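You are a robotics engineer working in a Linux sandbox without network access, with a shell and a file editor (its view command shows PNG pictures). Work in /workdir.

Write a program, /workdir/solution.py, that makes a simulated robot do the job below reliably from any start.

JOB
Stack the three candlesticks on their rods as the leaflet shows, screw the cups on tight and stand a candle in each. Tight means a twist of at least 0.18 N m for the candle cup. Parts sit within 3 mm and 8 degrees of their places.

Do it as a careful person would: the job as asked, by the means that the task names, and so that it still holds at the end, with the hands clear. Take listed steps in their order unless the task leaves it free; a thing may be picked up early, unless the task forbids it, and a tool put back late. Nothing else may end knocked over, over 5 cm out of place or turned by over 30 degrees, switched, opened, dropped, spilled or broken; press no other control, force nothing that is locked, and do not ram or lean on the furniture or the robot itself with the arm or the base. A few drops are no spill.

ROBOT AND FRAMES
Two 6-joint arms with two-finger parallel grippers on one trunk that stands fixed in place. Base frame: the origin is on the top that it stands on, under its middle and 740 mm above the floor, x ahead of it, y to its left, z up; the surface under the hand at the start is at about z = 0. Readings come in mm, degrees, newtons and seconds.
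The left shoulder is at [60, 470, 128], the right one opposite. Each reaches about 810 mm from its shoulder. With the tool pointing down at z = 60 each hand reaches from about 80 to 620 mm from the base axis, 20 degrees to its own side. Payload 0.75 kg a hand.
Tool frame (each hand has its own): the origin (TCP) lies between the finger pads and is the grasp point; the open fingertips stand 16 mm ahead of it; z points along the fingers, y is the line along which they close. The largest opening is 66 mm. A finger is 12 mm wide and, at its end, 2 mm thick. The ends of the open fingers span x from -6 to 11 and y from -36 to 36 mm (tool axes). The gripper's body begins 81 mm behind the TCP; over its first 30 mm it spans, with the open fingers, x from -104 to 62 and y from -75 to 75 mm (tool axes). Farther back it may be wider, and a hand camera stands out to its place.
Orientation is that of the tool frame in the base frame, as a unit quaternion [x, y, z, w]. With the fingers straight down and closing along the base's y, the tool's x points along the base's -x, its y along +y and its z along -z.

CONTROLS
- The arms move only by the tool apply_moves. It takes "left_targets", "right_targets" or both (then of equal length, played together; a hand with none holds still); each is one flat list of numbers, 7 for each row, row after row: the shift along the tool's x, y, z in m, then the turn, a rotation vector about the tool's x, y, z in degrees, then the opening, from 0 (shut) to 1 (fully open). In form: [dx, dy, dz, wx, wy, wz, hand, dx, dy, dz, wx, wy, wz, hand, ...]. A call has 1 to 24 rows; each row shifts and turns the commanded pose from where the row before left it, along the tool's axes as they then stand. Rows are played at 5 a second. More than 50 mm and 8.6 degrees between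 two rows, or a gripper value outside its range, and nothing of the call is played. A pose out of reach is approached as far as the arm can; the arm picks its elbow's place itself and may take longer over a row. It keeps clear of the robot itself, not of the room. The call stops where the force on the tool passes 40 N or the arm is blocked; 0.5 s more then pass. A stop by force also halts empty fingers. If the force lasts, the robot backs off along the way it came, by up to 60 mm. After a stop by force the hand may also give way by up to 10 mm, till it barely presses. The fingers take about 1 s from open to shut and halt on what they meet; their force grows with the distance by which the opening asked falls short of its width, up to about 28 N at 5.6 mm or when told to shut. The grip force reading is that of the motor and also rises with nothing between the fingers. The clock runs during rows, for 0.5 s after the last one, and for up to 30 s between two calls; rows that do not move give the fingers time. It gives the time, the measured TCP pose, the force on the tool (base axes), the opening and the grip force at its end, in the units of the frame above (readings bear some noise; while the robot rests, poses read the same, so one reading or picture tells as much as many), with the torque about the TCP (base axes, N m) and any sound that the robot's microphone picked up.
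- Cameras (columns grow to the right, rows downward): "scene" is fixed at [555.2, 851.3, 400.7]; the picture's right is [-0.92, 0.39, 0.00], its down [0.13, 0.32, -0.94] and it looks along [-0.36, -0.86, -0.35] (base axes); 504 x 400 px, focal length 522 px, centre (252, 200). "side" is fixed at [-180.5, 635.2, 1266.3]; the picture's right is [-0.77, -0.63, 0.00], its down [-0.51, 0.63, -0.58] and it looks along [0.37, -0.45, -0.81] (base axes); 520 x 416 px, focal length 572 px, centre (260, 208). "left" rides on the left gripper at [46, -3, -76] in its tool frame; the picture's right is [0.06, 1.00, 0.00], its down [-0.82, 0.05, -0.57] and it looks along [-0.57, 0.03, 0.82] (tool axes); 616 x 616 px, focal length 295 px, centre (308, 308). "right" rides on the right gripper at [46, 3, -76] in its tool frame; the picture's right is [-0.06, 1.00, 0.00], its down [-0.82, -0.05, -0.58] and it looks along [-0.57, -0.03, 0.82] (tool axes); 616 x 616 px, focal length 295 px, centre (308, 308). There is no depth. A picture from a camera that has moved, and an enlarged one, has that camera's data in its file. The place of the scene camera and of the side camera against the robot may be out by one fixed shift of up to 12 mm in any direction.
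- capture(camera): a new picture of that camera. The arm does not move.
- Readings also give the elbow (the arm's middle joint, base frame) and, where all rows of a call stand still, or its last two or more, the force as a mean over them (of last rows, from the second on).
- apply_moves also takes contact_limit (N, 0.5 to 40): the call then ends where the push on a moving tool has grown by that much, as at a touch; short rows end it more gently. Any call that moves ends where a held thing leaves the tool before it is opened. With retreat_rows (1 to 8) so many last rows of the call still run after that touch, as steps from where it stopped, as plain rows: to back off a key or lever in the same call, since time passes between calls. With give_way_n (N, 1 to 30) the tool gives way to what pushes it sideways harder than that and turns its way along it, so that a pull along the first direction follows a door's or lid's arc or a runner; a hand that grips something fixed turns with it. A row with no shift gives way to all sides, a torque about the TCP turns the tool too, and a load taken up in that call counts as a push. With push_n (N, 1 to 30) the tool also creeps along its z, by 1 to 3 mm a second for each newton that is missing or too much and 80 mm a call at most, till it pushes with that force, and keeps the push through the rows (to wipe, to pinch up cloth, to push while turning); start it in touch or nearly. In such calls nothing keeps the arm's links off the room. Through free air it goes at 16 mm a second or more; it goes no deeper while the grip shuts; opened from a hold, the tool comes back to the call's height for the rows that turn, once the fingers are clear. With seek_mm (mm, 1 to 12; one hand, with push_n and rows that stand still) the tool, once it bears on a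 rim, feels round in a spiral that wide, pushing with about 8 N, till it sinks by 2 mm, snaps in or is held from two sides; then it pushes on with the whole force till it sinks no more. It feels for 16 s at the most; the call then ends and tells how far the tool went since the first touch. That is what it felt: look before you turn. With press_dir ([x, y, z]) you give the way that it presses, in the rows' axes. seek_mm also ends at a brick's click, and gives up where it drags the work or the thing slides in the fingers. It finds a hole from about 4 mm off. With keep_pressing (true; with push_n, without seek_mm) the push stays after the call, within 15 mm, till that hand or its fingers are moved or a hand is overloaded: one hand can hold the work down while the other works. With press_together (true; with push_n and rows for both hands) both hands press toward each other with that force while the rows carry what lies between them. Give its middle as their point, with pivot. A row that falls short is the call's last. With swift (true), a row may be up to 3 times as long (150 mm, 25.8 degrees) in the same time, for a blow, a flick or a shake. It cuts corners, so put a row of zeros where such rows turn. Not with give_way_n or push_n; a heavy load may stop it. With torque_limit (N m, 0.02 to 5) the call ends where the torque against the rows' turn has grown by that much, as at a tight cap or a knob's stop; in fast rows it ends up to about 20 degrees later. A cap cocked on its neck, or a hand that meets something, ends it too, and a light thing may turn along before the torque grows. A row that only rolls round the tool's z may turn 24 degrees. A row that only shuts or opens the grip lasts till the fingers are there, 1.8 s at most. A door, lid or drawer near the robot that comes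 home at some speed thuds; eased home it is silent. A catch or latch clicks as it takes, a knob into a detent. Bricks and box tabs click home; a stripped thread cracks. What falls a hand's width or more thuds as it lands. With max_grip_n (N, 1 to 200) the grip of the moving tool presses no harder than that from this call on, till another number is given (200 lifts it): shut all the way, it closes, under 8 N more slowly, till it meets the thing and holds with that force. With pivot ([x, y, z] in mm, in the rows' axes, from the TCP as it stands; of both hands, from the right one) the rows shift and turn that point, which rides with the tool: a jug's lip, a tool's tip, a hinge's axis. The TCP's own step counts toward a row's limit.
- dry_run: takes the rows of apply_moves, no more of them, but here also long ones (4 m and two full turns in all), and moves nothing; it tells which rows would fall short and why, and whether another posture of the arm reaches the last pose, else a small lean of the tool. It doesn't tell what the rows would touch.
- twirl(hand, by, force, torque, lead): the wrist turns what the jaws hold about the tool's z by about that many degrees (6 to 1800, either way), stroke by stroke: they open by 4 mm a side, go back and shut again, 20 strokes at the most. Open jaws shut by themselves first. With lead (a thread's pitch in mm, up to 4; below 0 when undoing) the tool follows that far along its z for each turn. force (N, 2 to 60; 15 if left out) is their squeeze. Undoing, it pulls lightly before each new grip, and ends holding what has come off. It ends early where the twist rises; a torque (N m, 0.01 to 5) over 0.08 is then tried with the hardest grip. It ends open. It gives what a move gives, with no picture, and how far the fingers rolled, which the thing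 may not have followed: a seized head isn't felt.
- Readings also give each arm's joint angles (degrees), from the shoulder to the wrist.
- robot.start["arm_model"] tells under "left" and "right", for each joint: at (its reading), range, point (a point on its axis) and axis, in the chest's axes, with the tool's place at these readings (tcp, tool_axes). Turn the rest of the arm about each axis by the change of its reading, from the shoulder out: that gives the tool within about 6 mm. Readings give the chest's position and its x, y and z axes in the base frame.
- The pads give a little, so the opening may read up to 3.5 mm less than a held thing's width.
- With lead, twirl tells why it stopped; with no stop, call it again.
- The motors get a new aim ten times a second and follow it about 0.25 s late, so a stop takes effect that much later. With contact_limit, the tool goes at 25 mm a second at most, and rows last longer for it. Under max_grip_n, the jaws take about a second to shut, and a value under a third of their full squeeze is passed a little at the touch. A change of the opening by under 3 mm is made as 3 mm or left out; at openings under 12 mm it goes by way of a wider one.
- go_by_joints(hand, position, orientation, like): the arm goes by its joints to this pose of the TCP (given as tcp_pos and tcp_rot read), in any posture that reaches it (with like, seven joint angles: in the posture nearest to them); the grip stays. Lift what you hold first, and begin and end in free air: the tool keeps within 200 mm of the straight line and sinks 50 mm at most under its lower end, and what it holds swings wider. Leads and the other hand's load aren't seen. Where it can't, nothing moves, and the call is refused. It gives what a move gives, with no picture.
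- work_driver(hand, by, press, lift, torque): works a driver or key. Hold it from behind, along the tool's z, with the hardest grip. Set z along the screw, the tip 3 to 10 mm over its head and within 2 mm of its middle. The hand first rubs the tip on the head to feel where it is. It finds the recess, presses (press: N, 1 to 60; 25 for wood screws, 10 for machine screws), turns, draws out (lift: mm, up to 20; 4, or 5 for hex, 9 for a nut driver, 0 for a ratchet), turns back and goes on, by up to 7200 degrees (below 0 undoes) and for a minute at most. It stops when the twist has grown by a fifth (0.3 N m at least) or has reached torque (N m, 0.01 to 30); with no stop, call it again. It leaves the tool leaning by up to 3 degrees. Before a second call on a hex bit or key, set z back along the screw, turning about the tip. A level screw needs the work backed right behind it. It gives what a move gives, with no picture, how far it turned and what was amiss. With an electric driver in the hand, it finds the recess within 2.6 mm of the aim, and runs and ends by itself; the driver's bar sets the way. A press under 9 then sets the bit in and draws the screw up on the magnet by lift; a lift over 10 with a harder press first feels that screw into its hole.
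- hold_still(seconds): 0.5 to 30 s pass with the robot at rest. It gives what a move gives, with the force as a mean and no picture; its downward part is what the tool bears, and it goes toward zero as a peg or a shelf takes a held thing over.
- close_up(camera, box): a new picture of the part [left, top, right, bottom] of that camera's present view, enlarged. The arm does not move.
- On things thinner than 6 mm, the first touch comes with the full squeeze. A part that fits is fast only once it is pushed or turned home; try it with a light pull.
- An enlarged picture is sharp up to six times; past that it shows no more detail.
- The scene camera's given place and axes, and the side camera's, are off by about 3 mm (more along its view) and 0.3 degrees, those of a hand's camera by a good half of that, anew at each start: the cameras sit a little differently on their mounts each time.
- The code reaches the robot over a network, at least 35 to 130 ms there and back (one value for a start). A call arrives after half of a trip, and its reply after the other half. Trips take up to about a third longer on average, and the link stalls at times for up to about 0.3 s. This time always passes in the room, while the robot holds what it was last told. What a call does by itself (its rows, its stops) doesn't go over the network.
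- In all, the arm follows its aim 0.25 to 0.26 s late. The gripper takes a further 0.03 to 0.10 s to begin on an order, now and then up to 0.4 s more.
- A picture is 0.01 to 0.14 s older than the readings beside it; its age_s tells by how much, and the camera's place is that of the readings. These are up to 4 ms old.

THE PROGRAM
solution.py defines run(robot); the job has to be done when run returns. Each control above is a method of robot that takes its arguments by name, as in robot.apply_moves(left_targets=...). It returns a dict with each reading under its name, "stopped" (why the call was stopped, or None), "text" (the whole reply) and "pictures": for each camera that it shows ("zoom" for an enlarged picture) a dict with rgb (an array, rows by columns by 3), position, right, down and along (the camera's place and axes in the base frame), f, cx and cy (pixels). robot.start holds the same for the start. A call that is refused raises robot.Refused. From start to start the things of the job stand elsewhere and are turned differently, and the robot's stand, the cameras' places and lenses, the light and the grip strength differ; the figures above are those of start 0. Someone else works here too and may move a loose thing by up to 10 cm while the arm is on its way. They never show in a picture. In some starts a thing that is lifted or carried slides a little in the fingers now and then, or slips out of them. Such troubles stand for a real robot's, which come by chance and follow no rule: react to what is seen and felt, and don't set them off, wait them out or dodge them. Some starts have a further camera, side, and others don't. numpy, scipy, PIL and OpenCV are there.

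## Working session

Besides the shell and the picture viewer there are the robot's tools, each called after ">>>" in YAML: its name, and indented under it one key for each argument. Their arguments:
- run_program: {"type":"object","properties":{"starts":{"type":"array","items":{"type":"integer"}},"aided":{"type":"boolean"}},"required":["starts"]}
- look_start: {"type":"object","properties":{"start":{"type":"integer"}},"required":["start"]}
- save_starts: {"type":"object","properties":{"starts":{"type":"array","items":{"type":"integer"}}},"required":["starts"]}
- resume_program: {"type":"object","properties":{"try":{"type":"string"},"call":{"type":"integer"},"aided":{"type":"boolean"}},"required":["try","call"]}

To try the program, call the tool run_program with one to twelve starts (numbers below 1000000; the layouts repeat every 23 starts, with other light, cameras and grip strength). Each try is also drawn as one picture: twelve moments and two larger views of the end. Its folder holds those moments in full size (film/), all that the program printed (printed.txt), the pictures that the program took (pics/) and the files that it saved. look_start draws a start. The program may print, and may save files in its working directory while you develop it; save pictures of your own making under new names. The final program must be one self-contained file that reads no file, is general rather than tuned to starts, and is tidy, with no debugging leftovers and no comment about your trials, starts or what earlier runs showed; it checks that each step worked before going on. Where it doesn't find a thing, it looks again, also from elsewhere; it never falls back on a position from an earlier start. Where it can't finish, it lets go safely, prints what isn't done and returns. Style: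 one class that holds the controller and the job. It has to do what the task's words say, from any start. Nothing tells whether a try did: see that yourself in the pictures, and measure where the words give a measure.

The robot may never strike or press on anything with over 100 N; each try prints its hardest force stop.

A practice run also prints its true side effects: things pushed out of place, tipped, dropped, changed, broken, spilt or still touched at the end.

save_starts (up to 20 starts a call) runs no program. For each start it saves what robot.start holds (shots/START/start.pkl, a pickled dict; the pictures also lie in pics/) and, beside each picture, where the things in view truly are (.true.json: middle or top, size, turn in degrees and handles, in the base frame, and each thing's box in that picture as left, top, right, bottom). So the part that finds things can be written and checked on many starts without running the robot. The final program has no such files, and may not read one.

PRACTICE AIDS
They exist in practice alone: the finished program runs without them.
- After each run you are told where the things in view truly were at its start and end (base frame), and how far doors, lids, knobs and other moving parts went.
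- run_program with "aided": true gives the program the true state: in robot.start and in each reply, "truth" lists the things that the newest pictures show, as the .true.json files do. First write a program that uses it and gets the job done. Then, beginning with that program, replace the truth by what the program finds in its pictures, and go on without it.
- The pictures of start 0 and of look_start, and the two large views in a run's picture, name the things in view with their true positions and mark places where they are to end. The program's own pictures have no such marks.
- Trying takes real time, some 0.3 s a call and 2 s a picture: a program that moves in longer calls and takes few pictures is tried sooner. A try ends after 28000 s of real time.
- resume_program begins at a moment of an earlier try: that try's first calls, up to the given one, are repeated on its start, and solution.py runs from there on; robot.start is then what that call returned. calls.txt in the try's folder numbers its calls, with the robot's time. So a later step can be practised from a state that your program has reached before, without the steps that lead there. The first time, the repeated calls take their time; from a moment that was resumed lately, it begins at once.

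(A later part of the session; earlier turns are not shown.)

```bash
cd /workdir; cat src/10_head.py src/20_model.py src/25_motion.py
```

```text
"""Builds the candlestick set with two arms and their hand cameras.

The arms survey the table and calibrate themselves on the parts they see. Each part is then
measured from close by, picked up, measured in the fingers, put on its rod and looked at again.
Lengths are in mm; angles are in radians inside the arm model and in degrees elsewhere.
"""
from contextlib import suppress
from functools import lru_cache, partial
from itertools import chain, dropwhile, product
from types import SimpleNamespace as Record

import cv2
import numpy as np
from numpy.lib.stride_tricks import sliding_window_view
from scipy.ndimage import gaussian_filter1d
from scipy.optimize import linear_sum_assignment
from scipy.spatial.distance import pdist, squareform
from scipy.spatial.transform import Rotation

UP = np.array([0.0, 0.0, 1.0])

# The arms.
SIDE = {"left": 1, "right": -1}
SHOULDER = {hand: np.array([60.0, 470.0 * side, 128.0]) for hand, side in SIDE.items()}
UPPER_ARM, FOREARM, TOOL, BEND = 305.85, 300.0, 199.7, np.radians(11.22)
WAIST = {"left": (-76, 64), "right": (-64, 76)}
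LOW = {hand: np.radians([low, -95, 27, -150, 12, -166]) for hand, (low, _) in WAIST.items()}
HIGH = {hand: np.radians([high, 66, 170, 150, 122, 166]) for hand, (_, high) in WAIST.items()}
SLACK = np.radians([0.8, 3, 10, 3, 3, 3])  # How far a move may pass the limits that plans keep to.
FULL_GAP, FINGER_TIP, PAD_X, PALM = 66.0, 16.0, 2.0, 81.0
GIVE = 5.7e-6  # How far the shoulder and the elbow give under a load of 1 N mm.
FINGER_CORNER = np.array([8.7, 0.0, 14.5])

# The hand as balls (x, y, z, radius) in tool axes; a finger's y counts from its pad.
FINGER = np.array([(-2.7, 1.5, 14, 1.5), (7.2, 1.5, 14, 1.5), (-4, 4, 0, 4), (8, 4, 0, 4),
                   (-10, 7, -20, 7), (12, 7, -20, 7), (-18, 11, -42, 11), (0, 11, -42, 11),
                   (18, 11, -42, 11), (-15, 12, -65, 12), (15, 12, -65, 12)])
BODY = np.array([(x, y, -95, 14) for x in (-12, 12) for y in (-62, -38, -13, 13, 38, 62)]
                + [(x, y, -101, 14) for x in (-45, -73, -102) for y in (-10, 10)]
                + [(x, y, z, 11) for x, z in ((55, -74), (63, -88)) for y in (-14, 14)]
                + [(-92, 0, -125, 24), (-50, 0, -125, 24), (42, 0, -108, 22), (0, 0, -130, 42),
                   (0, 0, -165, 42), (0, 0, -200, 44)])
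# The forearm as balls (share of the way from the wrist to the elbow, radius).
FOREARM_BALLS = np.array([(0.15, 36), (0.3, 36), (0.5, 36), (0.7, 36), (0.95, 40), (1.15, 45)])
BERTH = 7.0

# Places to look from, as x, y, z, heading and lean of the left hand; the right one mirrors them.
PARKING = (260, 470, 290, 0, 0)
LOOKOUTS = [(180, 270, 300, 0, 0), (290, 250, 300, 0, 8), (400, 230, 300, 0, 14),
            (400, 400, 280, 10, 10), (260, 420, 260, -10, 0), (300, 300, 270, -90, 5),
            (300, 120, 270, -70, 15), (250, 100, 270, -10, 0), (380, 120, 270, -30, 10),
            (360, 200, 260, 100, 5), (330, 220, 270, -150, 0), (330, 470, 260, 60, 0)]

# The set. The leaflet's steps name a kind of part and the rods that get one (1 is the middle).
STEPS = [("foot", (0, 1, 2)), ("spool", (1,)), ("large bead", (0, 1, 2)), ("disc", (0, 1, 2)),
         ("small bead", (1,)), ("plate", (0, 1, 2)), ("cup", (0, 1, 2)), ("candle", (0, 1, 2))]
COUNT = {kind: len(rods) for kind, rods in STEPS}
MAT_TOP, PLANK_TOP, RACK_TOP, LEAFLET_TOP = 9.0, 41.0, 41.0, 270.0
WALL_GAP = 190.0
MAT_SIZE, PLANK_SIZE, RACK_SIZE, LEAFLET_WIDTH = (900, 350), (300, 90), (175, 40), 420
LEAFLET_SLOPE = np.tan(np.radians(30))
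ROD_SPACING, ROD_TIPS = 100.0, (130.0, 185.0, 130.0)
CUP_DEPTH, THREAD_LEAD_IN = 16.0, 7.0
# Twists in N m: the one that shows that a cup has met its plate, and those to tighten it with.
SNUG, TIGHT = 0.08, (0.26, 0.26, 0.23, 0.2, 0.18)
PRESS = 7  # The newtons with which the hand keeps the plank down while it turns a cup.


def bored(outside):
    """The section (radius, height about the middle) of a turned part with a chamfered bore."""
    top = outside[-1][1]
    return np.array([(4.5, 1), (5.5, 0), *outside, (5.5, top), (4.5, top - 1)]) - [0, top / 2]


def arc(radius, flat, rise, base, start):
    """A rounded flank that ends in a flat of the given radius."""
    angles = np.linspace(start, 1, 7 - 6 * start) * np.arccos(flat / radius)
    return list(zip(radius * np.cos(angles), base + rise * np.sin(angles) / np.sin(angles[-1])))


SECTION = {
    "foot": bored([(27, 0), (27, 8.4), (25, 10.5), *arc(22, 12, 13.5, 10.5, 0)]),
    "spool": bored([(19, 0), (20, 1), (20, 8), (11, 8), (11, 26), (20, 26), (20, 33), (19, 34)]),
    "large bead": bored(arc(19, 10.15, 16, 16, -1)),
    "disc": bored([(20, 0), (22, 2), (22, 10), (20, 12)]),
    "small bead": bored(arc(14, 9.3, 10.5, 10.5, -1)),
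    "plate": bored([(26, 0), (27, 1), (27, 9), (26, 10)]),
    "cup": np.array([(0, -9), (3.5, -9), (3.5, -15.5), (5, -17), (12, -17), (16.1, -13), (16.1, 15),
                     (17, 15), (17, 17), (12.4, 17), (11.4, 16), (11.4, 1), (0, 1)]),
    "candle": np.array([(0, -40), (11, -40), (11, 29.6), (3, 40), (0, 40)]),
    "rod": np.array([(0, -30), (4.02, -30), (4.02, -14), (4, -14), (4, -2.7), (2.94, 0), (0, 0)]),
    "ball": np.array([(18.5 * np.sin(t), -18.5 * np.cos(t)) for t in np.linspace(0, np.pi, 17)]),
}
RADIUS = {kind: section[:, 0].max() for kind, section in SECTION.items()}
HALF = {kind: section[:, 1].max() for kind, section in SECTION.items()}
BEADS = ("large bead", "small bead")
REVERSIBLE = ("spool", "disc", "plate", *BEADS)

# Where the pads touch a part: along its axis from its middle, and along the fingers from the TCP.
GRIP = {"foot": (-6.8, 13.5), "spool": (12, 9), "large bead": (0, 6), "disc": (0.5, 12.5),
        "small bead": (0, 9), "plate": (0.5, 13.5), "cup": (7.5, 6), "candle": (19, 11),
        "rod": (-55, 8)}
# The angles between the fingers and a part's axis with which it may be held.
TILTS = (0, 10, 20, 30, 40, 50, 60, 75, 90, 115, 135, -15, -40, -50, -75, -90, -115, -135)
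HOVER = 50.0

# Colours against the mat: range of brightness, then middle and spread of warmth and of redness.
COLOUR = {
    "foot": (-0.2, 1.0, -0.31, 0.07, -0.01, 0.03),
    "spool": (-0.9, 0.8, -0.38, 0.16, -0.165, 0.06),
    "large bead": (-0.6, 0.8, 0.05, 0.15, -0.035, 0.04),
    "disc": (-1.6, -0.15, -0.42, 0.10, 0.01, 0.06),
    "small bead": (-1.5, 0.2, 0.42, 0.25, 0.36, 0.14),
    "plate": (-0.4, 1.0, -0.42, 0.07, 0.0, 0.03),
    "cup": (-2.4, -0.3, -0.38, 0.13, 0.01, 0.08),
    "candle": (-0.3, 1.0, -0.22, 0.09, -0.03, 0.03),
}

# The plan view of the table: its corner, the size of a cell and the number of cells.
PLAN_CORNER, PLAN_CELL, PLAN_SHAPE = np.array([20.0, -720.0]), 2.5, (576, 296)
MARGIN = 80


def unit(v):
    v = np.asarray(v, float)
    return v / np.maximum(np.linalg.norm(v, axis=-1, keepdims=True), 1e-9)


def cross(a, b):
    return a[..., [1, 2, 0]] * b[..., [2, 0, 1]] - a[..., [2, 0, 1]] * b[..., [1, 2, 0]]


def turn(axis, angle):
    """Rotation matrices about axis 0, 1 or 2 for an array of angles in radians."""
    angle = np.asarray(angle, float)
    i, j = (axis + 1) % 3, (axis + 2) % 3
    out = np.zeros(angle.shape + (3, 3))
    out[..., axis, axis] = 1
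    out[..., i, i] = out[..., j, j] = np.cos(angle)
    out[..., j, i] = np.sin(angle)
    out[..., i, j] = -out[..., j, i]
    return out


def frame(axis, toward=(1, 0.01, 0.02)):
    """Axes with z along `axis` and x as near to `toward` as may be."""
    z = unit(axis)
    y = unit(cross(z, np.asarray(toward, float) + 1e-6))
    return np.array([cross(y, z), y, z]).T


def angle_between(a, b):
    return np.degrees(np.arccos(np.clip(unit(a) @ unit(b), -1, 1)))


def swing(a, b):
    """The least rotation that takes direction a to direction b."""
    return Rotation.from_rotvec(unit(cross(a, b)) * np.radians(angle_between(a, b))).as_matrix()


def cone(axis, width, step):
    """Directions about `step` degrees apart, up to `width` degrees from the axis."""
    count = int(4 * np.pi / np.radians(step) ** 2)
    z = 1 - (2 * np.arange(count) + 1) / count
    z = z[z > np.cos(np.radians(width))]
    around, r = np.arange(len(z)) * 2.39996, np.sqrt(1 - z * z)
    return np.vstack([unit(axis), np.c_[r * np.cos(around), r * np.sin(around), z] @ frame(axis).T])


def ring(count, span=360):
    """Level directions, evenly spaced."""
    return turn(2, np.radians(np.arange(count) * span / count))[:, :, 0]


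def facing_down(heading, lean=0.0):
    """The tool pointing down, its camera behind it and its fingers leaning ahead."""
    return turn(2, np.radians(heading)) @ turn(1, np.pi - np.radians(lean))


def prism(centre, top, radius=0.0, size=(0, 0), yaw=0.0, slope=0.0):
    """An obstacle that stands on the table: a rounded box, which may lean along its second side."""
    return np.array([centre[0], centre[1], top, radius, size[0] / 2, size[1] / 2, yaw, slope])


# About where the robot lets no hand go, round each arm's base.
KEEP_OUT = {hand: prism(SHOULDER[hand] + [42, 0, 0], 78, 60, (0, 57)) for hand in SIDE}


def distances(points, prisms):
    """From each of the points to each of the prisms; below zero inside."""
    x, y, top, radius, half_length, half_width, yaw, slope = np.float32(prisms).reshape(-1, 8).T
    px, py, pz = np.moveaxis(np.float32(points)[..., None], -2, 0)
    u = abs((px - x) * np.cos(yaw) + (py - y) * np.sin(yaw)) - half_length
    v = abs((py - y) * np.cos(yaw) - (px - x) * np.sin(yaw) - slope * pz) - half_width

    def corner(a, b):
        return np.hypot(np.maximum(a, 0), np.maximum(b, 0)) + np.minimum(np.maximum(a, b), 0)

    return corner(corner(u, v) - radius, pz - top)


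def within(section, r, z):
    """Which of the points (r, z) lie inside the section."""
    a, b = section, np.roll(section, -1, 0)
    z = z[..., None]
    slope = (b[:, 0] - a[:, 0]) / np.where(b[:, 1] == a[:, 1], 1, b[:, 1] - a[:, 1])
    crossed = ((a[:, 1] > z) != (b[:, 1] > z)) & (a[:, 0] + (z - a[:, 1]) * slope > r[..., None])
    return crossed.sum(-1) % 2 == 1


@lru_cache(None)
def contour(kind, polar, distance):
    """A turned part's visible creases and silhouette in its own axes: points, tangents and
    the length of picture line that they stand for, summed up."""
    section = SECTION[kind]
    eye = distance * np.array([max(np.sin(np.radians(polar)), 1e-5), 0, np.cos(np.radians(polar))])
    edge = np.roll(section, -1, 0) - section
    along = unit(edge)
    normal = along[:, ::-1] * [1, -1]
    gap, rows = 0.5 if kind == "rod" else 1.0, []
    for i, (r, z) in enumerate(section):
        if r < 0.3:
            continue
        count = int(r * 2 * np.pi / gap)
        around = (np.arange(count) + 0.5) * 2 * np.pi / count
        before, after = (n[0] * (eye[0] * np.cos(around) - r) + n[1] * (eye[2] - z) > 0
                         for n in (normal[i - 1], normal[i]))
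        crease = along[i - 1] @ along[i] < (0.72 if kind in BEADS else 0.93)
        shown = before | after if crease else before != after
        rows += [(r, z, angle, 0, 0, 1) for angle in around[shown]]
        if normal[i, 0] < 0.05:
            continue
        count = max(1, round(np.linalg.norm(edge[i]) / gap))
        r, z = (section[i] + edge[i] * (np.arange(count)[:, None] + 0.5) / count).T
        cosine = (r - normal[i, 1] * (eye[2] - z) / normal[i, 0]) / eye[0]
        rows += [(r[k], z[k], side * np.arccos(cosine[k]), *along[i], 0)
                 for side in (1, -1) for k in np.nonzero(abs(cosine) < 0.95)[0]]
    r, z, angle, outward, upward, round_ = np.array(rows).T
    c, s = np.cos(angle), np.sin(angle)
    points = np.c_[r * c, r * s, z]
    tangents = np.c_[outward * c - round_ * s, outward * s + round_ * c, upward]
    rays = unit(eye - points)
    sight = points[:, None] + rays[:, None] * np.geomspace(1, 64, 24)[:, None]
    hidden = within(section, np.hypot(sight[..., 0], sight[..., 1]), sight[..., 2]).sum(1) > 1
    shown = ~hidden & ((z > -29.9) | (kind != "rod"))
    apart = squareform(pdist(rays[shown] * distance, "sqeuclidean")) / gap**2
    return points[shown], tangents[shown], np.cumsum(1.4 / np.exp(-apart / 0.6).sum(1))


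class CandlestickBuilder:
    """The controller of both arms and the job that they do."""

    def __init__(self, robot):
        self.robot = robot
        self.state = robot.start
        self.random = np.random.default_rng(0)
        self.arms = {hand: self.new_arm(hand) for hand in SIDE}
        self.parts, self.rods, self.groups = [], [], []
        self.rods_known, self.lost, self.chosen, self.shunned = False, [], [], []
        self.mat = self.plank = prism((350, 0), 0.0)
        self.fixtures = [prism((350, 0), max(ROD_TIPS), size=(600, 1200))]
        columns, rows = np.meshgrid(np.arange(PLAN_SHAPE[1]), np.arange(PLAN_SHAPE[0]))
        self.cells = np.dstack([columns, rows]) * PLAN_CELL + PLAN_CORNER

    def new_arm(self, hand):
        picture = self.state["pictures"][hand]
        position, rotation = self.read_pose(hand)
        axes = np.array([picture["right"], picture["down"], picture["along"]])
        left, _, right = np.linalg.svd(axes @ rotation)
        return Record(
            eye=(picture["position"] - position) @ rotation, gaze=left @ right,
            eye_shift=np.zeros(3), errors=np.zeros((4, 6)), mat_colour=np.zeros(3),
            fingers=np.zeros(picture["rgb"].shape[:2], bool), lens=picture,
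            aim=None, command=None, trim=np.zeros(3), heading=np.ones(6), farthest=np.zeros(6),
            gap=FULL_GAP, load=None, parked=False)

    # ---- The arm model -------------------------------------------------------------------

    @staticmethod
    def links(hand, q):
        """Elbow, wrist, TCP and tool axes of a flawless arm at joint angles q."""
        waist = turn(2, q[..., 0])
        elbow = SHOULDER[hand] + (waist @ turn(1, q[..., 1] + BEND))[..., 2] * UPPER_ARM
        forearm = waist @ turn(1, q[..., 1] + q[..., 2] - np.pi / 2)
        wrist = elbow + forearm[..., 0] * FOREARM
        tool = forearm @ turn(0, q[..., 3]) @ turn(1, q[..., 4]) @ turn(0, q[..., 5])
        tool = tool @ turn(1, np.pi / 2)
        return elbow, wrist, wrist + tool[..., 2] * TOOL, tool

    @staticmethod
    def angles(hand, position, rotation):
        """Joint angles of a flawless arm; out of reach, its elbow comes out straight."""
        x, y, z = np.moveaxis(position - rotation[..., 2] * TOOL - SHOULDER[hand], -1, 0)
        span = np.sqrt(x * x + y * y + z * z)
        inner = np.clip((UPPER_ARM**2 + span**2 - FOREARM**2) / (2 * UPPER_ARM * span), -1, 1)
        knee = np.clip((UPPER_ARM**2 + FOREARM**2 - span**2) / (2 * UPPER_ARM * FOREARM), -1, 1)
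        waist = np.arctan2(y, x)
        shoulder = np.arctan2(np.hypot(x, y), z) - np.arccos(inner) - BEND
        elbow = BEND + np.pi - np.arccos(knee)
        forearm = turn(2, waist) @ turn(1, shoulder + elbow - np.pi / 2)
        m = np.swapaxes(forearm, -1, -2) @ rotation @ turn(1, -np.pi / 2)
        return np.stack([waist, shoulder, elbow, np.arctan2(m[..., 1, 0], -m[..., 2, 0]),
                         np.arccos(np.clip(m[..., 0, 0], -1, 1)),
                         np.arctan2(m[..., 0, 1], m[..., 0, 2])], -1)

    def pose(self, hand, q, errors=None):
        """Where the tool truly is when the joints read q."""
        errors = self.arms[hand].errors if errors is None else errors
        true = q + errors[0] + errors[1] * np.sin(q) + errors[2] * np.cos(q)
        position, rotation = self.links(hand, true)[2:]
        base = Rotation.from_rotvec(errors[3, :3]).as_matrix()
        position = (position - SHOULDER[hand]) @ base.T + SHOULDER[hand] + errors[3, 3:]
        return position, base @ rotation

    def solve(self, hand, position, rotation, slack=0.0):
        """The joint readings that put the tool at a true pose, and whether they can be had."""
        errors = self.arms[hand].errors
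        base = Rotation.from_rotvec(errors[3, :3]).as_matrix()
        position = (position - SHOULDER[hand] - errors[3, 3:]) @ base + SHOULDER[hand]
        q = true = self.angles(hand, position, base.T @ rotation)
        for _ in range(3):
            q = true - errors[0] - errors[1] * np.sin(q) - errors[2] * np.cos(q)
        low, high = LOW[hand] - slack * SLACK, HIGH[hand] + slack * SLACK
        return q, ((q > low) & (q < high)).all(-1) & (true[..., 2] > low[2] - 0.04)

    def read_pose(self, hand):
        return (np.array(self.state[hand + "_tcp_pos"]),
                Rotation.from_quat(self.state[hand + "_tcp_rot"]).as_matrix())

    def joints(self, hand):
        return self.angles(hand, *self.read_pose(hand))

    def tool(self, hand):
        return self.pose(hand, self.joints(hand))

    def finger_gap(self, hand):
        return self.state[hand + "_finger_gap"]

    # ---- Moving the soft joints ----------------------------------------------------------

    @staticmethod
    def lag(q, heading):
        """How far the joints rest from their command, by their load and the way they moved."""
        elbow = UPPER_ARM * np.sin(q[1] + BEND)
        lean = np.sin(q[1] + q[2] + q[4])
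        load = (2.46 * elbow + 1.5 * FOREARM * np.sin(q[1] + q[2]) + 77 * lean) / 100
        sag = np.array([0, 0.135 + 0.1425 * load, 0.35, 0, 0.6 * lean, 0])
        play = np.array([0.12, 0.485 + 0.0625 * load, 0.33, 0.08, 0.18, 0.2])
        return np.radians(sag - play * heading)

    def step_sizes(self, hand, path):
        """The length of each step of a joint path, as a share of the longest row."""
        position, rotation = self.links(hand, path)[2:]
        turns = Rotation.from_matrix(np.swapaxes(rotation[:-1], 1, 2) @ rotation[1:]).magnitude()
        shifts = np.linalg.norm(np.diff(position, axis=0), axis=1)
        rolls_only = abs(np.diff(path[:, :5], axis=0)).max(1) < 1e-9
        return np.maximum(shifts / 48, np.degrees(turns) / np.where(rolls_only, 23, 8.2))

    def paced(self, hand, corners, speed, ease=True):
        """A joint path through the corners, in steps of at most `speed` rows."""
        path = np.vstack([np.linspace(a, b, 8, endpoint=False)
                          for a, b in zip(corners, corners[1:])] + [corners[-1]])
        run = np.r_[0, np.cumsum(self.step_sizes(hand, path) + 1e-9)]
        count = np.arange(1, int(run[-1] / speed) + (4 if ease else 2))
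        pace = np.minimum(np.minimum(count, count[::-1] * 0.75), 3) if ease else count * 0 + 1.0
        marks = np.cumsum(pace) / pace.sum() * run[-1]
        return np.array([np.interp(marks, run, column) for column in path.T]).T

    def rows(self, hand, commands):
        """The rows that take the tool from the first of these joint angles through the others."""
        position, rotation = self.links(hand, commands)[2:]
        back = np.swapaxes(rotation[:-1], 1, 2)
        return np.c_[np.einsum("nij,nj->ni", back, np.diff(position, axis=0)) / 1000,
                     Rotation.from_matrix(back @ rotation[1:]).as_rotvec(degrees=True),
                     np.full(len(back), self.arms[hand].gap / FULL_GAP)]

    def play(self, hand, commands, **options):
        """Sends commanded joint angles as rows; gives the reason if they were cut short."""
        arm = self.arms[hand]
        commands = np.vstack([arm.command, commands])
        counts = np.ceil(self.step_sizes(hand, commands) * 1.02 + 1e-6).astype(int)
        commands = np.vstack([arm.command] + [np.linspace(a, b, count + 1)[1:] for a, b, count
                                              in zip(commands, commands[1:], counts)])
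        rows = self.rows(hand, commands)
        arm.parked, arm.command = False, commands[-1]
        for first in range(0, len(rows), 24):
            targets = {hand + "_targets": rows[first:first + 24].ravel().tolist()}
            self.state = self.robot.apply_moves(**targets, **options)
            if self.state["stopped"] or "out of reach" in self.state["text"]:
                self.take_stock(hand)
                return self.state["stopped"] or "out of reach"
        return None

    def take_stock(self, hand):
        """Goes on from the joint readings, after a move that the robot ended by itself."""
        arm = self.arms[hand]
        arm.aim = arm.farthest = self.joints(hand)
        arm.command, arm.trim = arm.aim - self.lag(arm.aim, 0), np.zeros(3)

    def relax(self, hand, push=0.0, shift=0.0):
        """Has the joints bear the arm's weight where they are, or at a shift from there.

        With a push, they also press down with about that many newtons.
        """
        arm, (position, rotation) = self.arms[hand], self.tool(hand)
        q = self.solve(hand, position + shift, rotation)[0]
        reach = np.linalg.norm((position - SHOULDER[hand])[:2])
        levers = np.array([0, reach, reach - UPPER_ARM * np.sin(q[1] + BEND), 0, 0, 0])
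        arm.aim = arm.farthest = q + push * levers * GIVE
        arm.trim = np.zeros(3)
        self.play(hand, [arm.aim - self.lag(arm.aim, 0)] * (1 + round(push)))

    def twist(self, hand, angle, speed, **options):
        """Rolls the wrist alone to an angle."""
        arm = self.arms[hand]
        arm.aim = arm.farthest = np.append(arm.aim[:5], angle)
        path = self.paced(hand, [arm.command, np.append(arm.command[:5], angle)], speed)
        return self.play(hand, path, **options)

    def drive(self, hand, corners, speed=0.8, **options):
        """Takes the joints through the corners, making up for their sag and their play."""
        arm, commands = self.arms[hand], []
        for q in self.paced(hand, [arm.aim, *corners], speed):
            ahead = (q - arm.farthest) * arm.heading
            arm.heading = np.where(ahead < -0.0007, -arm.heading, arm.heading)
            arm.farthest = np.where((ahead > 0) | (ahead < -0.0007), q, arm.farthest)
            commands.append(q - self.lag(q, arm.heading))
        arm.aim = corners[-1]
        return self.play(hand, commands + commands[-1:], **options)

    def line(self, hand, position, rotation, speed=0.4, **options):
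        """Moves the tool straight to a true pose, with the trim that the last moves called for."""
        arm = self.arms[hand]
        start, facing = self.pose(hand, arm.aim)
        shift, turned = position + arm.trim - start, Rotation.from_matrix(rotation @ facing.T)
        shares = np.linspace(0, 1, int(np.linalg.norm(shift) / 10) + 2)[1:, None]
        facings = Rotation.from_rotvec(shares * turned.as_rotvec()).as_matrix() @ facing
        corners = self.solve(hand, start + shares * shift, facings)[0]
        corners = np.clip(corners, LOW[hand] - SLACK, HIGH[hand] + SLACK)
        return self.drive(hand, list(corners), speed, **options)

    def sync(self, hand):
        """Makes the commanded pose known again, in free air."""
        arm = self.arms[hand]
        self.take_stock(hand)
        position, rotation = self.links(hand, arm.command)[2:]
        with suppress(self.robot.Refused):
            self.state = self.robot.go_by_joints(
                hand=hand, position=position.tolist(), like=self.state[hand + "_joint angles"],
                orientation=Rotation.from_matrix(rotation).as_quat().tolist())

    def set_gap(self, hand, gap, **options):
        """Opens or shuts the fingers and waits for them."""
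        arm = self.arms[hand]
        arm.gap = min(gap, FULL_GAP)
        self.play(hand, [arm.command] * 2, **options)
```

```bash
cd /workdir; sed -n '/^11[0-9][0-9] /p' runs/045_start250/log.txt | cut -c1-260 | sed -n '1,200p' | awk '$1>=1105 && $1<=1199' | head -120
```

```text
1107   inspect candle OK sc 0.42 col 0.55 at [310.9  74.8 179. ] d [-0.3  1.2  2. ] tilt 0.1
1107 MOVE candle t=1729 real=2594 cpu=131
1148   inspect candle OK sc 0.35 col 0.60 at [ 119.7 -360.5    8.1] d [-1.8  1.5 -4.2] tilt 87.2
1151 SHORT ar as the arm can: row 2 (row 2: the arm would meet the robot's body; short by 4.0 mm and 0.0 degrees)
1154 REFUSED go_by_joints it found no way there; nothing moved
1157 STOP apply_moves stopped in row 2 (right hand): the force on the tool passed its limit at 53 N (the readings are from after the stop)
1160 SETBACK close_in the right hand met something
1160 MOVE candle t=1756 real=2641 cpu=131
```

```bash
cd /workdir; cat src/50_plan.py src/60_handle.py | head -420
```

```text
    # ---- Keeping clear of things ---------------------------------------------------------

    @staticmethod
    def finger_balls(gap):
        right = FINGER + [0, gap / 2, 0, 0]
        return np.vstack([right, right * [1, -1, 1, 1]])

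    @staticmethod
    def load_balls(load):
        radius, half = RADIUS[load.kind], HALF[load.kind]
        size = min(radius, half)
        offsets = np.vstack([ring(6) * (radius - size), np.linspace(-UP, UP, 5) * (half - size)])
        return np.c_[load.centre + offsets @ frame(load.axis).T, np.full(len(offsets), size)]

    def clearance(self, hand, q, gap, prisms, load=None):
        """For each posture, how far the arm keeps from the prisms, and how far from the ground.

        All but the fingers and the load count as thicker than they are.
        """
        balls = np.vstack([self.finger_balls(gap), *([self.load_balls(load)] if load else []), BODY])
        position, rotation = self.pose(hand, q)
        elbow, wrist, nominal, _ = self.links(hand, q)
        forearm = wrist[:, None] + (elbow - wrist)[:, None] * FOREARM_BALLS[:, :1]
        points = np.hstack([position[:, None] + balls[:, :3] @ np.swapaxes(rotation, 1, 2), forearm])
        radii = np.r_[balls[:, 3], FOREARM_BALLS[:, 1]]
        berth = BERTH * (np.arange(len(radii)) >= len(balls) - len(BODY))
        near = prisms[(distances(position, prisms).min(0) < 330) | (prisms[:, 2] > 400)]
        own_base = distances(points + (nominal - position)[:, None], KEEP_OUT[hand])[..., 0]
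        free = np.minimum(distances(points, near).min(-1, initial=999) - berth, own_base) - radii
        mat = self.mat + [0, 0, 0, 4, 0, 0, 0, 0]  # Its edges are known to a few millimetres.
        ground = np.minimum(distances(points, mat)[..., 0], points[..., 2]) - radii
        return free.min(1), (ground - 4 * (radii > 10)).min(1)

    @staticmethod
    def off_base(hand, position):
        """How far a hand that is close by its arm's base has to draw away from it as it rises."""
        offset = (position - SHOULDER[hand]) * [1, 1, 0]
        return unit(offset) * np.clip((195 - np.linalg.norm(offset, axis=-1, keepdims=True)) / 45, 0, 1.3)

    def raised(self, hand, q, rise):
        """A posture with the wrist higher up, drawn in as far as its reach needs."""
        _, wrist, _, rotation = self.links(hand, q)
        offset = wrist + UP * rise - SHOULDER[hand]
        farthest = np.sqrt(max(max(585, np.linalg.norm(wrist - SHOULDER[hand])) ** 2 - offset[2] ** 2, 1))
        offset[:2] *= min(1, farthest / np.hypot(*offset[:2]))
        q = self.angles(hand, SHOULDER[hand] + offset + rotation[:, 2] * TOOL, rotation)
        return np.clip(q, LOW[hand], HIGH[hand])

    def route(self, hand, goal):
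        """The corners of a short joint path to a posture that keeps clear of everything."""
        arm, start, prisms = self.arms[hand], self.arms[hand].aim, self.obstacles()
        best, rises = None, (0, 40, 90, 150, 230)
        for up, down in sorted(product(rises, rises), key=sum):
            corners = [start, self.raised(hand, start, up), self.raised(hand, goal, down), goal]
            path = np.vstack([start, self.paced(hand, corners, 0.45, ease=False)])
            gap = self.finger_gap(hand)
            free = np.minimum(*self.clearance(hand, path, gap, prisms, arm.load))
            run = np.r_[0, np.cumsum(self.step_sizes(hand, path))] * 12
            need = np.minimum(np.minimum(free[0] + run, free[-1] + run[-1] - run), 32) - 2
            lack = (need - free).max()
            if best is None or lack < best[0] - 1:
                best = lack, corners[1:]
            if lack <= 0:
                break
        return best[1]

    def travel(self, hand, goal):
        """Takes a hand to a posture, with the other one out of its way."""
        for other, arm in self.arms.items():
            if other != hand and not arm.parked:
                self.park(other)
        self.go(hand, goal)

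    def go(self, hand, goal):
        self.arms[hand].trim = np.zeros(3)
        for _ in range(3):
            stopped = self.drive(hand, self.route(hand, goal))
            if not stopped and np.linalg.norm(self.tool(hand)[0] - self.pose(hand, goal)[0]) < 22:
                return
            self.recover(hand)
        raise RuntimeError(f"the {hand} arm is blocked")

    def recover(self, hand):
        """After a stop: rises a little, makes the command known again and checks on the load."""
        self.set_gap(hand, self.arms[hand].gap)
        position, rotation = self.tool(hand)
        self.line(hand, position + UP * 20, rotation)
        self.sync(hand)
        self.check_load(hand)

    def check_load(self, hand):
        arm = self.arms[hand]
        if arm.load and not self.holds(hand, arm.load.kind):
            kind, arm.load = arm.load.kind, None
            self.lose(kind, self.tool(hand)[0], f"slipped out of the {hand} hand")

    def lose(self, kind, point, how):
        """Notes where a part was last known to be, and breaks off what was being done with it."""
        self.lost.append((kind, point))
        raise RuntimeError(f"a {kind} {how}")

    def lookout(self, hand, x, y, z, heading, lean):
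        side = SIDE[hand]
        return self.solve(hand, np.array([x, y * side, z], float), facing_down(heading * side, lean))[0]

    def park(self, hand):
        self.go(hand, self.lookout(hand, *PARKING))
        self.arms[hand].parked = True

    # ---- Choosing how to hold things -----------------------------------------------------

    @staticmethod
    def hold(kind, tilt):
        """A part's pose in the tool's axes, when held at that tilt."""
        height, reach = GRIP[kind] if abs(tilt) < 120 else (0, 9)
        axis = facing_down(0, tilt)[2]
        pad = np.array([0 if kind == "cup" else PAD_X, 0, reach])
        return Record(kind=kind, axis=axis, centre=pad - axis * height)

    @staticmethod
    def opening(kind):
        return min(2 * RADIUS[kind] + (22 if kind == "cup" else 14), FULL_GAP)

    def way_out(self, hand, position, rotation):
        """The direction in which open fingers leave a part: up, and away from a base close by."""
        out, closing = UP + self.off_base(hand, position), rotation[..., 1]
        return unit(out - closing * (out * closing).sum(-1, keepdims=True))

    @staticmethod
    def carrying(load, centre, axis, like):
        """The tool pose, turned least from `like`, that puts a load at a pose."""
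        rotation = swing(like @ load.axis, axis) @ like
        return centre - rotation @ load.centre, rotation

    def ways(self, hand, load, centre, axis, rise, prisms, slack=0.0):
        """The ways round in which a hand can bring a load to a pose from above, best first."""
        rotation = frame(axis) @ turn(2, np.radians(np.arange(0, 360, 7.5))) @ frame(load.axis).T
        position = centre - rotation @ load.centre
        above = position + self.way_out(hand, position, rotation) * rise
        q, usable = self.solve(hand, np.stack([position, above]), np.stack([rotation] * 2), slack)
        kept = np.nonzero(usable.all(0) & (rotation[:, 2, 2] < -0.3))[0]
        if not len(kept):
            return []
        q, gap = q[:, kept], self.opening(load.kind)
        free, ground = (values.reshape(2, -1).min(0)
                        for values in self.clearance(hand, q.reshape(-1, 6), gap, prisms))
        spare = np.minimum(q - LOW[hand], HIGH[hand] - q).min((0, 2))
        cost = (40 * np.exp(-free / 6) + 4 * np.exp(-free / 25) + 3 * np.exp(-ground)
                + 3 * np.exp(-spare / 0.1) + q[0, :, 3] ** 2 + 0.25 * q[0, :, 5] ** 2
                + 3 * rotation[kept, 2, 1] ** 2
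                + sum(12 * np.exp(-((q[0] - way.q) ** 2).sum(1) / 0.15)
                      for way in self.shunned if way.hand == hand))
        ways = [Record(hand=hand, position=position[kept[i]], rotation=rotation[kept[i]],
                       q=q[0, i], above=q[1, i], cost=cost[i])
                for i in np.argsort(cost) if cost[i] < 120]
        return list(dropwhile(partial(self.barred, gap), ways))

    def barred(self, gap, way):
        """Whether the robot, which keeps a hand off its own base, would cut a way short."""
        hand = way.hand
        if np.linalg.norm((way.position - SHOULDER[hand])[:2]) > 165 or way.position[2] > 100:
            return False
        if not self.arms[hand].load and abs(self.finger_gap(hand) - gap) > 3:
            self.set_gap(hand, gap)  # The robot judges by the fingers as they stand.
        descent = [q - self.lag(q, 0) for q in np.linspace(way.above, way.q, 5)]
        path = np.vstack([np.linspace(self.arms[hand].command, descent[0], 8), descent[1:]])
        reply = self.robot.dry_run(**{hand + "_targets": self.rows(hand, path).ravel().tolist()})
        return "fall short" in reply["text"]

    def choose(self, ways, task):
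        """The best of the ways; it is noted, to be shunned if a setback follows."""
        if not ways:
            raise RuntimeError(f"there is no way to {task}")
        self.chosen = ways[:1]
        return ways[0]

    def costs(self, kind, centre, axis, rise, prisms, tilts=TILTS):
        """The cost of holding a part at a pose, for each hand and tilt that can."""
        options = {(hand, tilt): self.ways(hand, self.hold(kind, tilt), centre, axis, rise, prisms)
                   for hand in SIDE for tilt in tilts}
        return {key: ways[0].cost for key, ways in options.items() if ways}

    def seat(self, kind, rod):
        """A part's centre on a rod: where it comes to rest, and where it is about to go on."""
        rest = self.stack_top(rod) + HALF[kind] - CUP_DEPTH * (kind == "candle")
        entry = max(self.stack_top(rod), rod.tip[2]) + HALF[kind]
        return self.on_axis(rod, rest), self.on_axis(rod, entry)

    def fitting_ways(self, hand, load, rod, slack=0.0):
        """The ways round in which a hand can put a load on a rod."""
        rest, entry = self.seat(load.kind, rod)
        lowest = self.on_axis(rod, max(rest[2], self.lowest_release(load, rod)))
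        return self.ways(hand, load, lowest, UP, entry[2] - lowest[2] + 16, self.obstacles(rod), slack)

    @staticmethod
    def lowest_release(load, rod):
        """The height of a load's centre at which the rod's tip nears the palm."""
        return rod.tip[2] - (PALM - 7 + load.centre[2]) / max(-load.axis[2], 0.5)

    def fitting_costs(self, kind, rod):
        """The cost of putting a part on a rod, for each hand and tilt that can."""
        tilts = {"cup": (0,), "candle": (0, 10, 20, 30, 40)}.get(kind, (0, 10, 20, 30))
        options = {(hand, tilt): self.fitting_ways(hand, self.hold(kind, tilt), rod)
                   for hand in SIDE for tilt in tilts}
        return {(hand, tilt): ways[0].cost + ((tilt - 17) / 14) ** 2
                for (hand, tilt), ways in options.items() if ways}

    def picking_costs(self, part):
        return self.costs(part.kind, part.centre, part.axis, HOVER, self.obstacles(part))

    @staticmethod
    def cheapest(first, second):
        """The least cost of one hold that does for two poses, and that hold."""
        return min(((first[key] + second[key], key) for key in first if key in second),
                   default=(1000, None))

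    def free_spots(self, part, prisms):
        """Roomy, level places within easy reach of both hands, or else of one."""
        cells = self.cells[::4, ::4].reshape(-1, 2)
        cells = np.c_[cells, np.zeros(len(cells))][(abs(cells - [310, 0]) < [200, 420]).all(1)]
        room = distances(cells, prisms).min(1)
        edge = abs(distances(cells, self.mat + [0, 0, 900, 0, 0, 0, 0, 0])[:, 0])
        beyond = []
        for hand, side in SIDE.items():
            x, y, _ = (cells - SHOULDER[hand]).T
            beyond.append(np.maximum.reduce([np.hypot(x, y) - 570, -side * y * 0.33 - x, 0 * x]))
        size = max(RADIUS[part.kind], HALF[part.kind] * (part.axis[2] < 0.7))
        left, spots = (room > size + 16) & (edge > size + 5), []
        for shares in [(1, 1)] * 6 + [(1, 0.1), (0.1, 1)] * 3:
            worth = np.where(left, np.minimum(room, 85) - np.dot(shares, beyond), -np.inf)
            if left.any():
                spots.append(cells[worth.argmax()])
                left &= np.linalg.norm(cells - spots[-1], axis=1) > 40
        return [spot + UP * self.floor(spot) for spot in spots]

    def relay(self, part, picking, fitting):
        """Where and how best to set a part down on its way: cost, hold, centre and axis."""
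        kind, prisms, options = part.kind, self.obstacles(part), []
        spots = self.free_spots(part, prisms)
        for axes in ([UP], ring(8)):
            for spot, axis in product(spots, axes):
                centre = spot + UP * self.resting_height(kind, axis)
                there = self.costs(kind, centre, axis, HOVER, prisms)
                cost, key = self.cheapest(picking, there)
                slanted = [c + 20 for (_, tilt), c in there.items() if 35 < abs(tilt) < 55]
                onward = min([self.cheapest(there, fitting)[0], *(slanted if axis[2] < 0.5 else [])])
                options.append((cost + onward, key, centre, axis))
            if options and (part.axis[2] > 0.7 or min(option[0] for option in options) < 60):
                break
        return min(options, key=lambda option: option[0], default=(1000, None, None, None))

    def next_move(self, kind, rods):
        """The part to take and its rod, by the pairing that is easiest as a whole."""
        parts = [part for part in self.parts if part.kind == kind]
        picking = [self.picking_costs(part) for part in parts]
        fitting = [self.fitting_costs(kind, rod) for rod in rods]
        table = np.array([[min(self.cheapest(a, b)[0], 25 + min(a.values(), default=200)) + 30 * part.misses
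                           for b in fitting] for a, part in zip(picking, parts)])
        i, j = min(zip(*linear_sum_assignment(table)), key=lambda pair: table[pair])
        return parts[i], rods[j], picking[i], fitting[j]

    # ---- Picking up and setting down -----------------------------------------------------

    def holds(self, hand, kind):
        return -8 < self.finger_gap(hand) - 2 * RADIUS[kind] < 4

    def close_in(self, hand, position, rotation, heights, tolerance=0.0, leeway=0):
        """Comes down toward a pose in free air, each step correcting what the last left over.

        From the third step on it ends as soon as the tool is in line within the tolerance.
        If the robot keeps the hand off its base, the aim is shifted by up to the leeway.
        """
        arm, out = self.arms[hand], self.way_out(hand, position, rotation)
        for number, height in enumerate(heights):
            stopped = self.line(hand, position + out * height, rotation)
            miss = self.tool(hand)[0] - position - out * height
            if stopped or np.linalg.norm(miss) > (9 if number == len(heights) - 1 else 18):
                self.recover(hand)
                shift = unit(self.off_base(hand, position)) * 3
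                if stopped == "out of reach" and leeway > 0 and shift.any():
                    return self.close_in(hand, position + shift, rotation, heights, 0, leeway - 3)
                raise RuntimeError(f"the {hand} hand met something")
            if number >= 2 and np.hypot(miss[0], miss[1]) < tolerance:
                break
            if np.linalg.norm(miss) > 0.4:
                arm.trim = arm.trim - np.clip(0.75 * miss, -3, 3)

    def withdraw(self, hand, rise):
        """Lifts the hand straight off what is between its fingers."""
        arm = self.arms[hand]
        position, rotation = self.pose(hand, arm.aim)
        position = np.append((position - arm.trim)[:2], self.tool(hand)[0][2])
        if self.line(hand, position + self.way_out(hand, position, rotation) * rise, rotation):
            self.recover(hand)

    def look_again(self, hand, part):
        """Measures a loose part anew; it is forgotten if it is gone."""
        axes = np.vstack([part.axis, self.postures(part.kind)])
        fit = (self.inspect(hand, part.kind, part.centre, cone(part.axis, 9, 7), 10, 0.3, 0.1)
               or self.inspect(hand, part.kind, part.centre, axes, 22, 0.24, 0.1))
        if not fit:
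            self.forget(part)
            self.lose(part.kind, part.centre, "was not where it had been")
        if part.kind in BEADS and fit.score < 0.45 and np.linalg.norm(fit.centre - part.centre) < 5:
            fit.axis = part.axis
        if part.kind in REVERSIBLE and fit.axis[2] < 0.3 and fit.axis @ part.axis < 0:
            fit.axis = -fit.axis
        self.note(part, fit)

    def reach_for(self, hand, part, load, offset=0.0):
        """Brings the open fingers round a loose part, or that far off it; gives the tool's pose."""
        for _ in range(3):
            centre, axis = part.centre, part.axis
            ways = self.ways(hand, load, centre + offset, axis, HOVER, self.obstacles(part), 0.5)
            way = self.choose(ways, f"come at a {part.kind}")
            self.arms[hand].gap = self.opening(part.kind)
            self.travel(hand, way.above)
            self.look_again(hand, part)
            if np.linalg.norm(part.centre - centre) < 7 and angle_between(part.axis, axis) < 8:
                pose = self.carrying(load, part.centre + offset, part.axis, way.rotation)
                self.close_in(hand, *pose, (24, 8, 0), leeway=6)
                return pose
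        raise RuntimeError(f"a {part.kind} looked different from each side")

    def slide_out(self, part, cost):
        """Draws a part that is wedged in beside the mat into the open, by its top or its foot.

        Tells whether it did: it does not if that is no easier than a proper hold of that cost.
        """
        prisms = self.obstacles(part)
        if self.floor(part.centre) or self.resting_height(part.kind, part.axis) < MAT_TOP + 1:
            return False
        offsets = [UP * 3 - part.axis * (38 + 6 * i) if part.kind == "candle" else UP * (4 + 3 * i)
                   for i in range(3)]
        holds = [(price + 2 * i, i, *key) for i, offset in enumerate(offsets) for key, price in
                 self.costs(part.kind, part.centre + offset, part.axis, HOVER, prisms).items()]
        if not holds or min(holds)[0] > cost - 12:
            return False
        _, i, hand, tilt = min(holds)
        position, rotation = self.reach_for(hand, part, self.hold(part.kind, tilt), offsets[i])
        paths = ring(24)[:, None] * np.linspace(10, 50, 5)[:, None]
        room = distances(part.centre * [1, 1, 0] + paths, np.vstack([prisms, self.mat])).min(-1)
        shift = paths[room.sum(1).argmax(), -1]
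        self.set_gap(hand, 2 * RADIUS[part.kind] - 4)
        self.line(hand, position + shift, rotation, 0.1)
        self.set_gap(hand, self.opening(part.kind))
        self.withdraw(hand, HOVER)
        part.centre = part.centre + shift
        self.look_again(hand, part)
        return True

    def pick(self, hand, part, tilt):
        """Takes a loose part up."""
        load, kind = self.hold(part.kind, tilt), part.kind
        self.reach_for(hand, part, load)
        self.set_gap(hand, 0)
        if not self.holds(hand, kind):
            self.set_gap(hand, self.opening(kind))
            self.withdraw(hand, HOVER)
            self.look_again(hand, part)
            raise RuntimeError(f"the fingers missed a {kind}")
        position, rotation = self.tool(hand)
        load.centre = (part.centre - position) @ rotation * [1, 0, 1]
        self.arms[hand].load = load
        self.forget(part)
        self.withdraw(hand, HOVER)
        self.measure_load(hand)

    def measure_load(self, hand):
        """Looks at how the load sits in the fingers."""
        load = self.arms[hand].load
        position, rotation = self.tool(hand)
        centre, axis = position + rotation @ load.centre, rotation @ load.axis
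        axes = [rotation @ turn(1, np.radians(lean)) @ load.axis for lean in range(-24, 25, 6)]
        fit = self.inspect(hand, load.kind, centre, axes, 7, scales=(0.96, 1, 1.04))
        if fit:
            load.centre = (fit.centre - fit.view.tcp) @ fit.view.tool
            load.axis = fit.axis @ fit.view.tool * np.sign(fit.axis @ axis)
        self.check_load(hand)

    def let_go(self, hand):
        arm = self.arms[hand]
        self.set_gap(hand, self.opening(arm.load.kind))
        arm.load = None

    def set_down(self, hand, centre, axis):
        """Puts the load down on a free spot."""
        load = self.arms[hand].load
        way = self.choose(self.ways(hand, load, centre, axis, HOVER / 2, self.obstacles(), 0.5),
                          f"set a {load.kind} down")
        self.travel(hand, way.above)
        self.measure_load(hand)
        position, rotation = self.carrying(load, centre, axis, way.rotation)
        self.close_in(hand, position, rotation, (12, 5))
        self.line(hand, position - UP * 1.5, rotation, 0.15)
        self.let_go(hand)
        part = self.adopt(Record(kind=load.kind, centre=centre, axis=axis))
        self.withdraw(hand, HOVER)
        self.look_again(hand, part)

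    def put_aside(self, hand):
        """Frees a hand by setting its load down on a free spot, upright if it can."""
        load, prisms = self.arms[hand].load, self.obstacles()
        spots, options = self.free_spots(Record(kind=load.kind, axis=ring(1)[0]), prisms), []
        for axis, spot in product([UP, *ring(8)], spots):
            centre = spot + UP * self.resting_height(load.kind, axis)
            options += [(way.cost + 15 * (1 - axis[2]), centre, axis)
                        for way in self.ways(hand, load, centre, axis, HOVER / 2, prisms)[:1]]
        if options:
            return self.set_down(hand, *min(options, key=lambda option: option[0])[1:])
        self.let_go(hand)
        self.lose(load.kind, self.tool(hand)[0], "could not be set down")

    # ---- Bringing the rods within reach --------------------------------------------------

    def shortfall(self, tips):
        """By how much in all the hands, pointing straight down, fall short of the rods' tips."""
        lacks = []
        for hand, side in SIDE.items():
```

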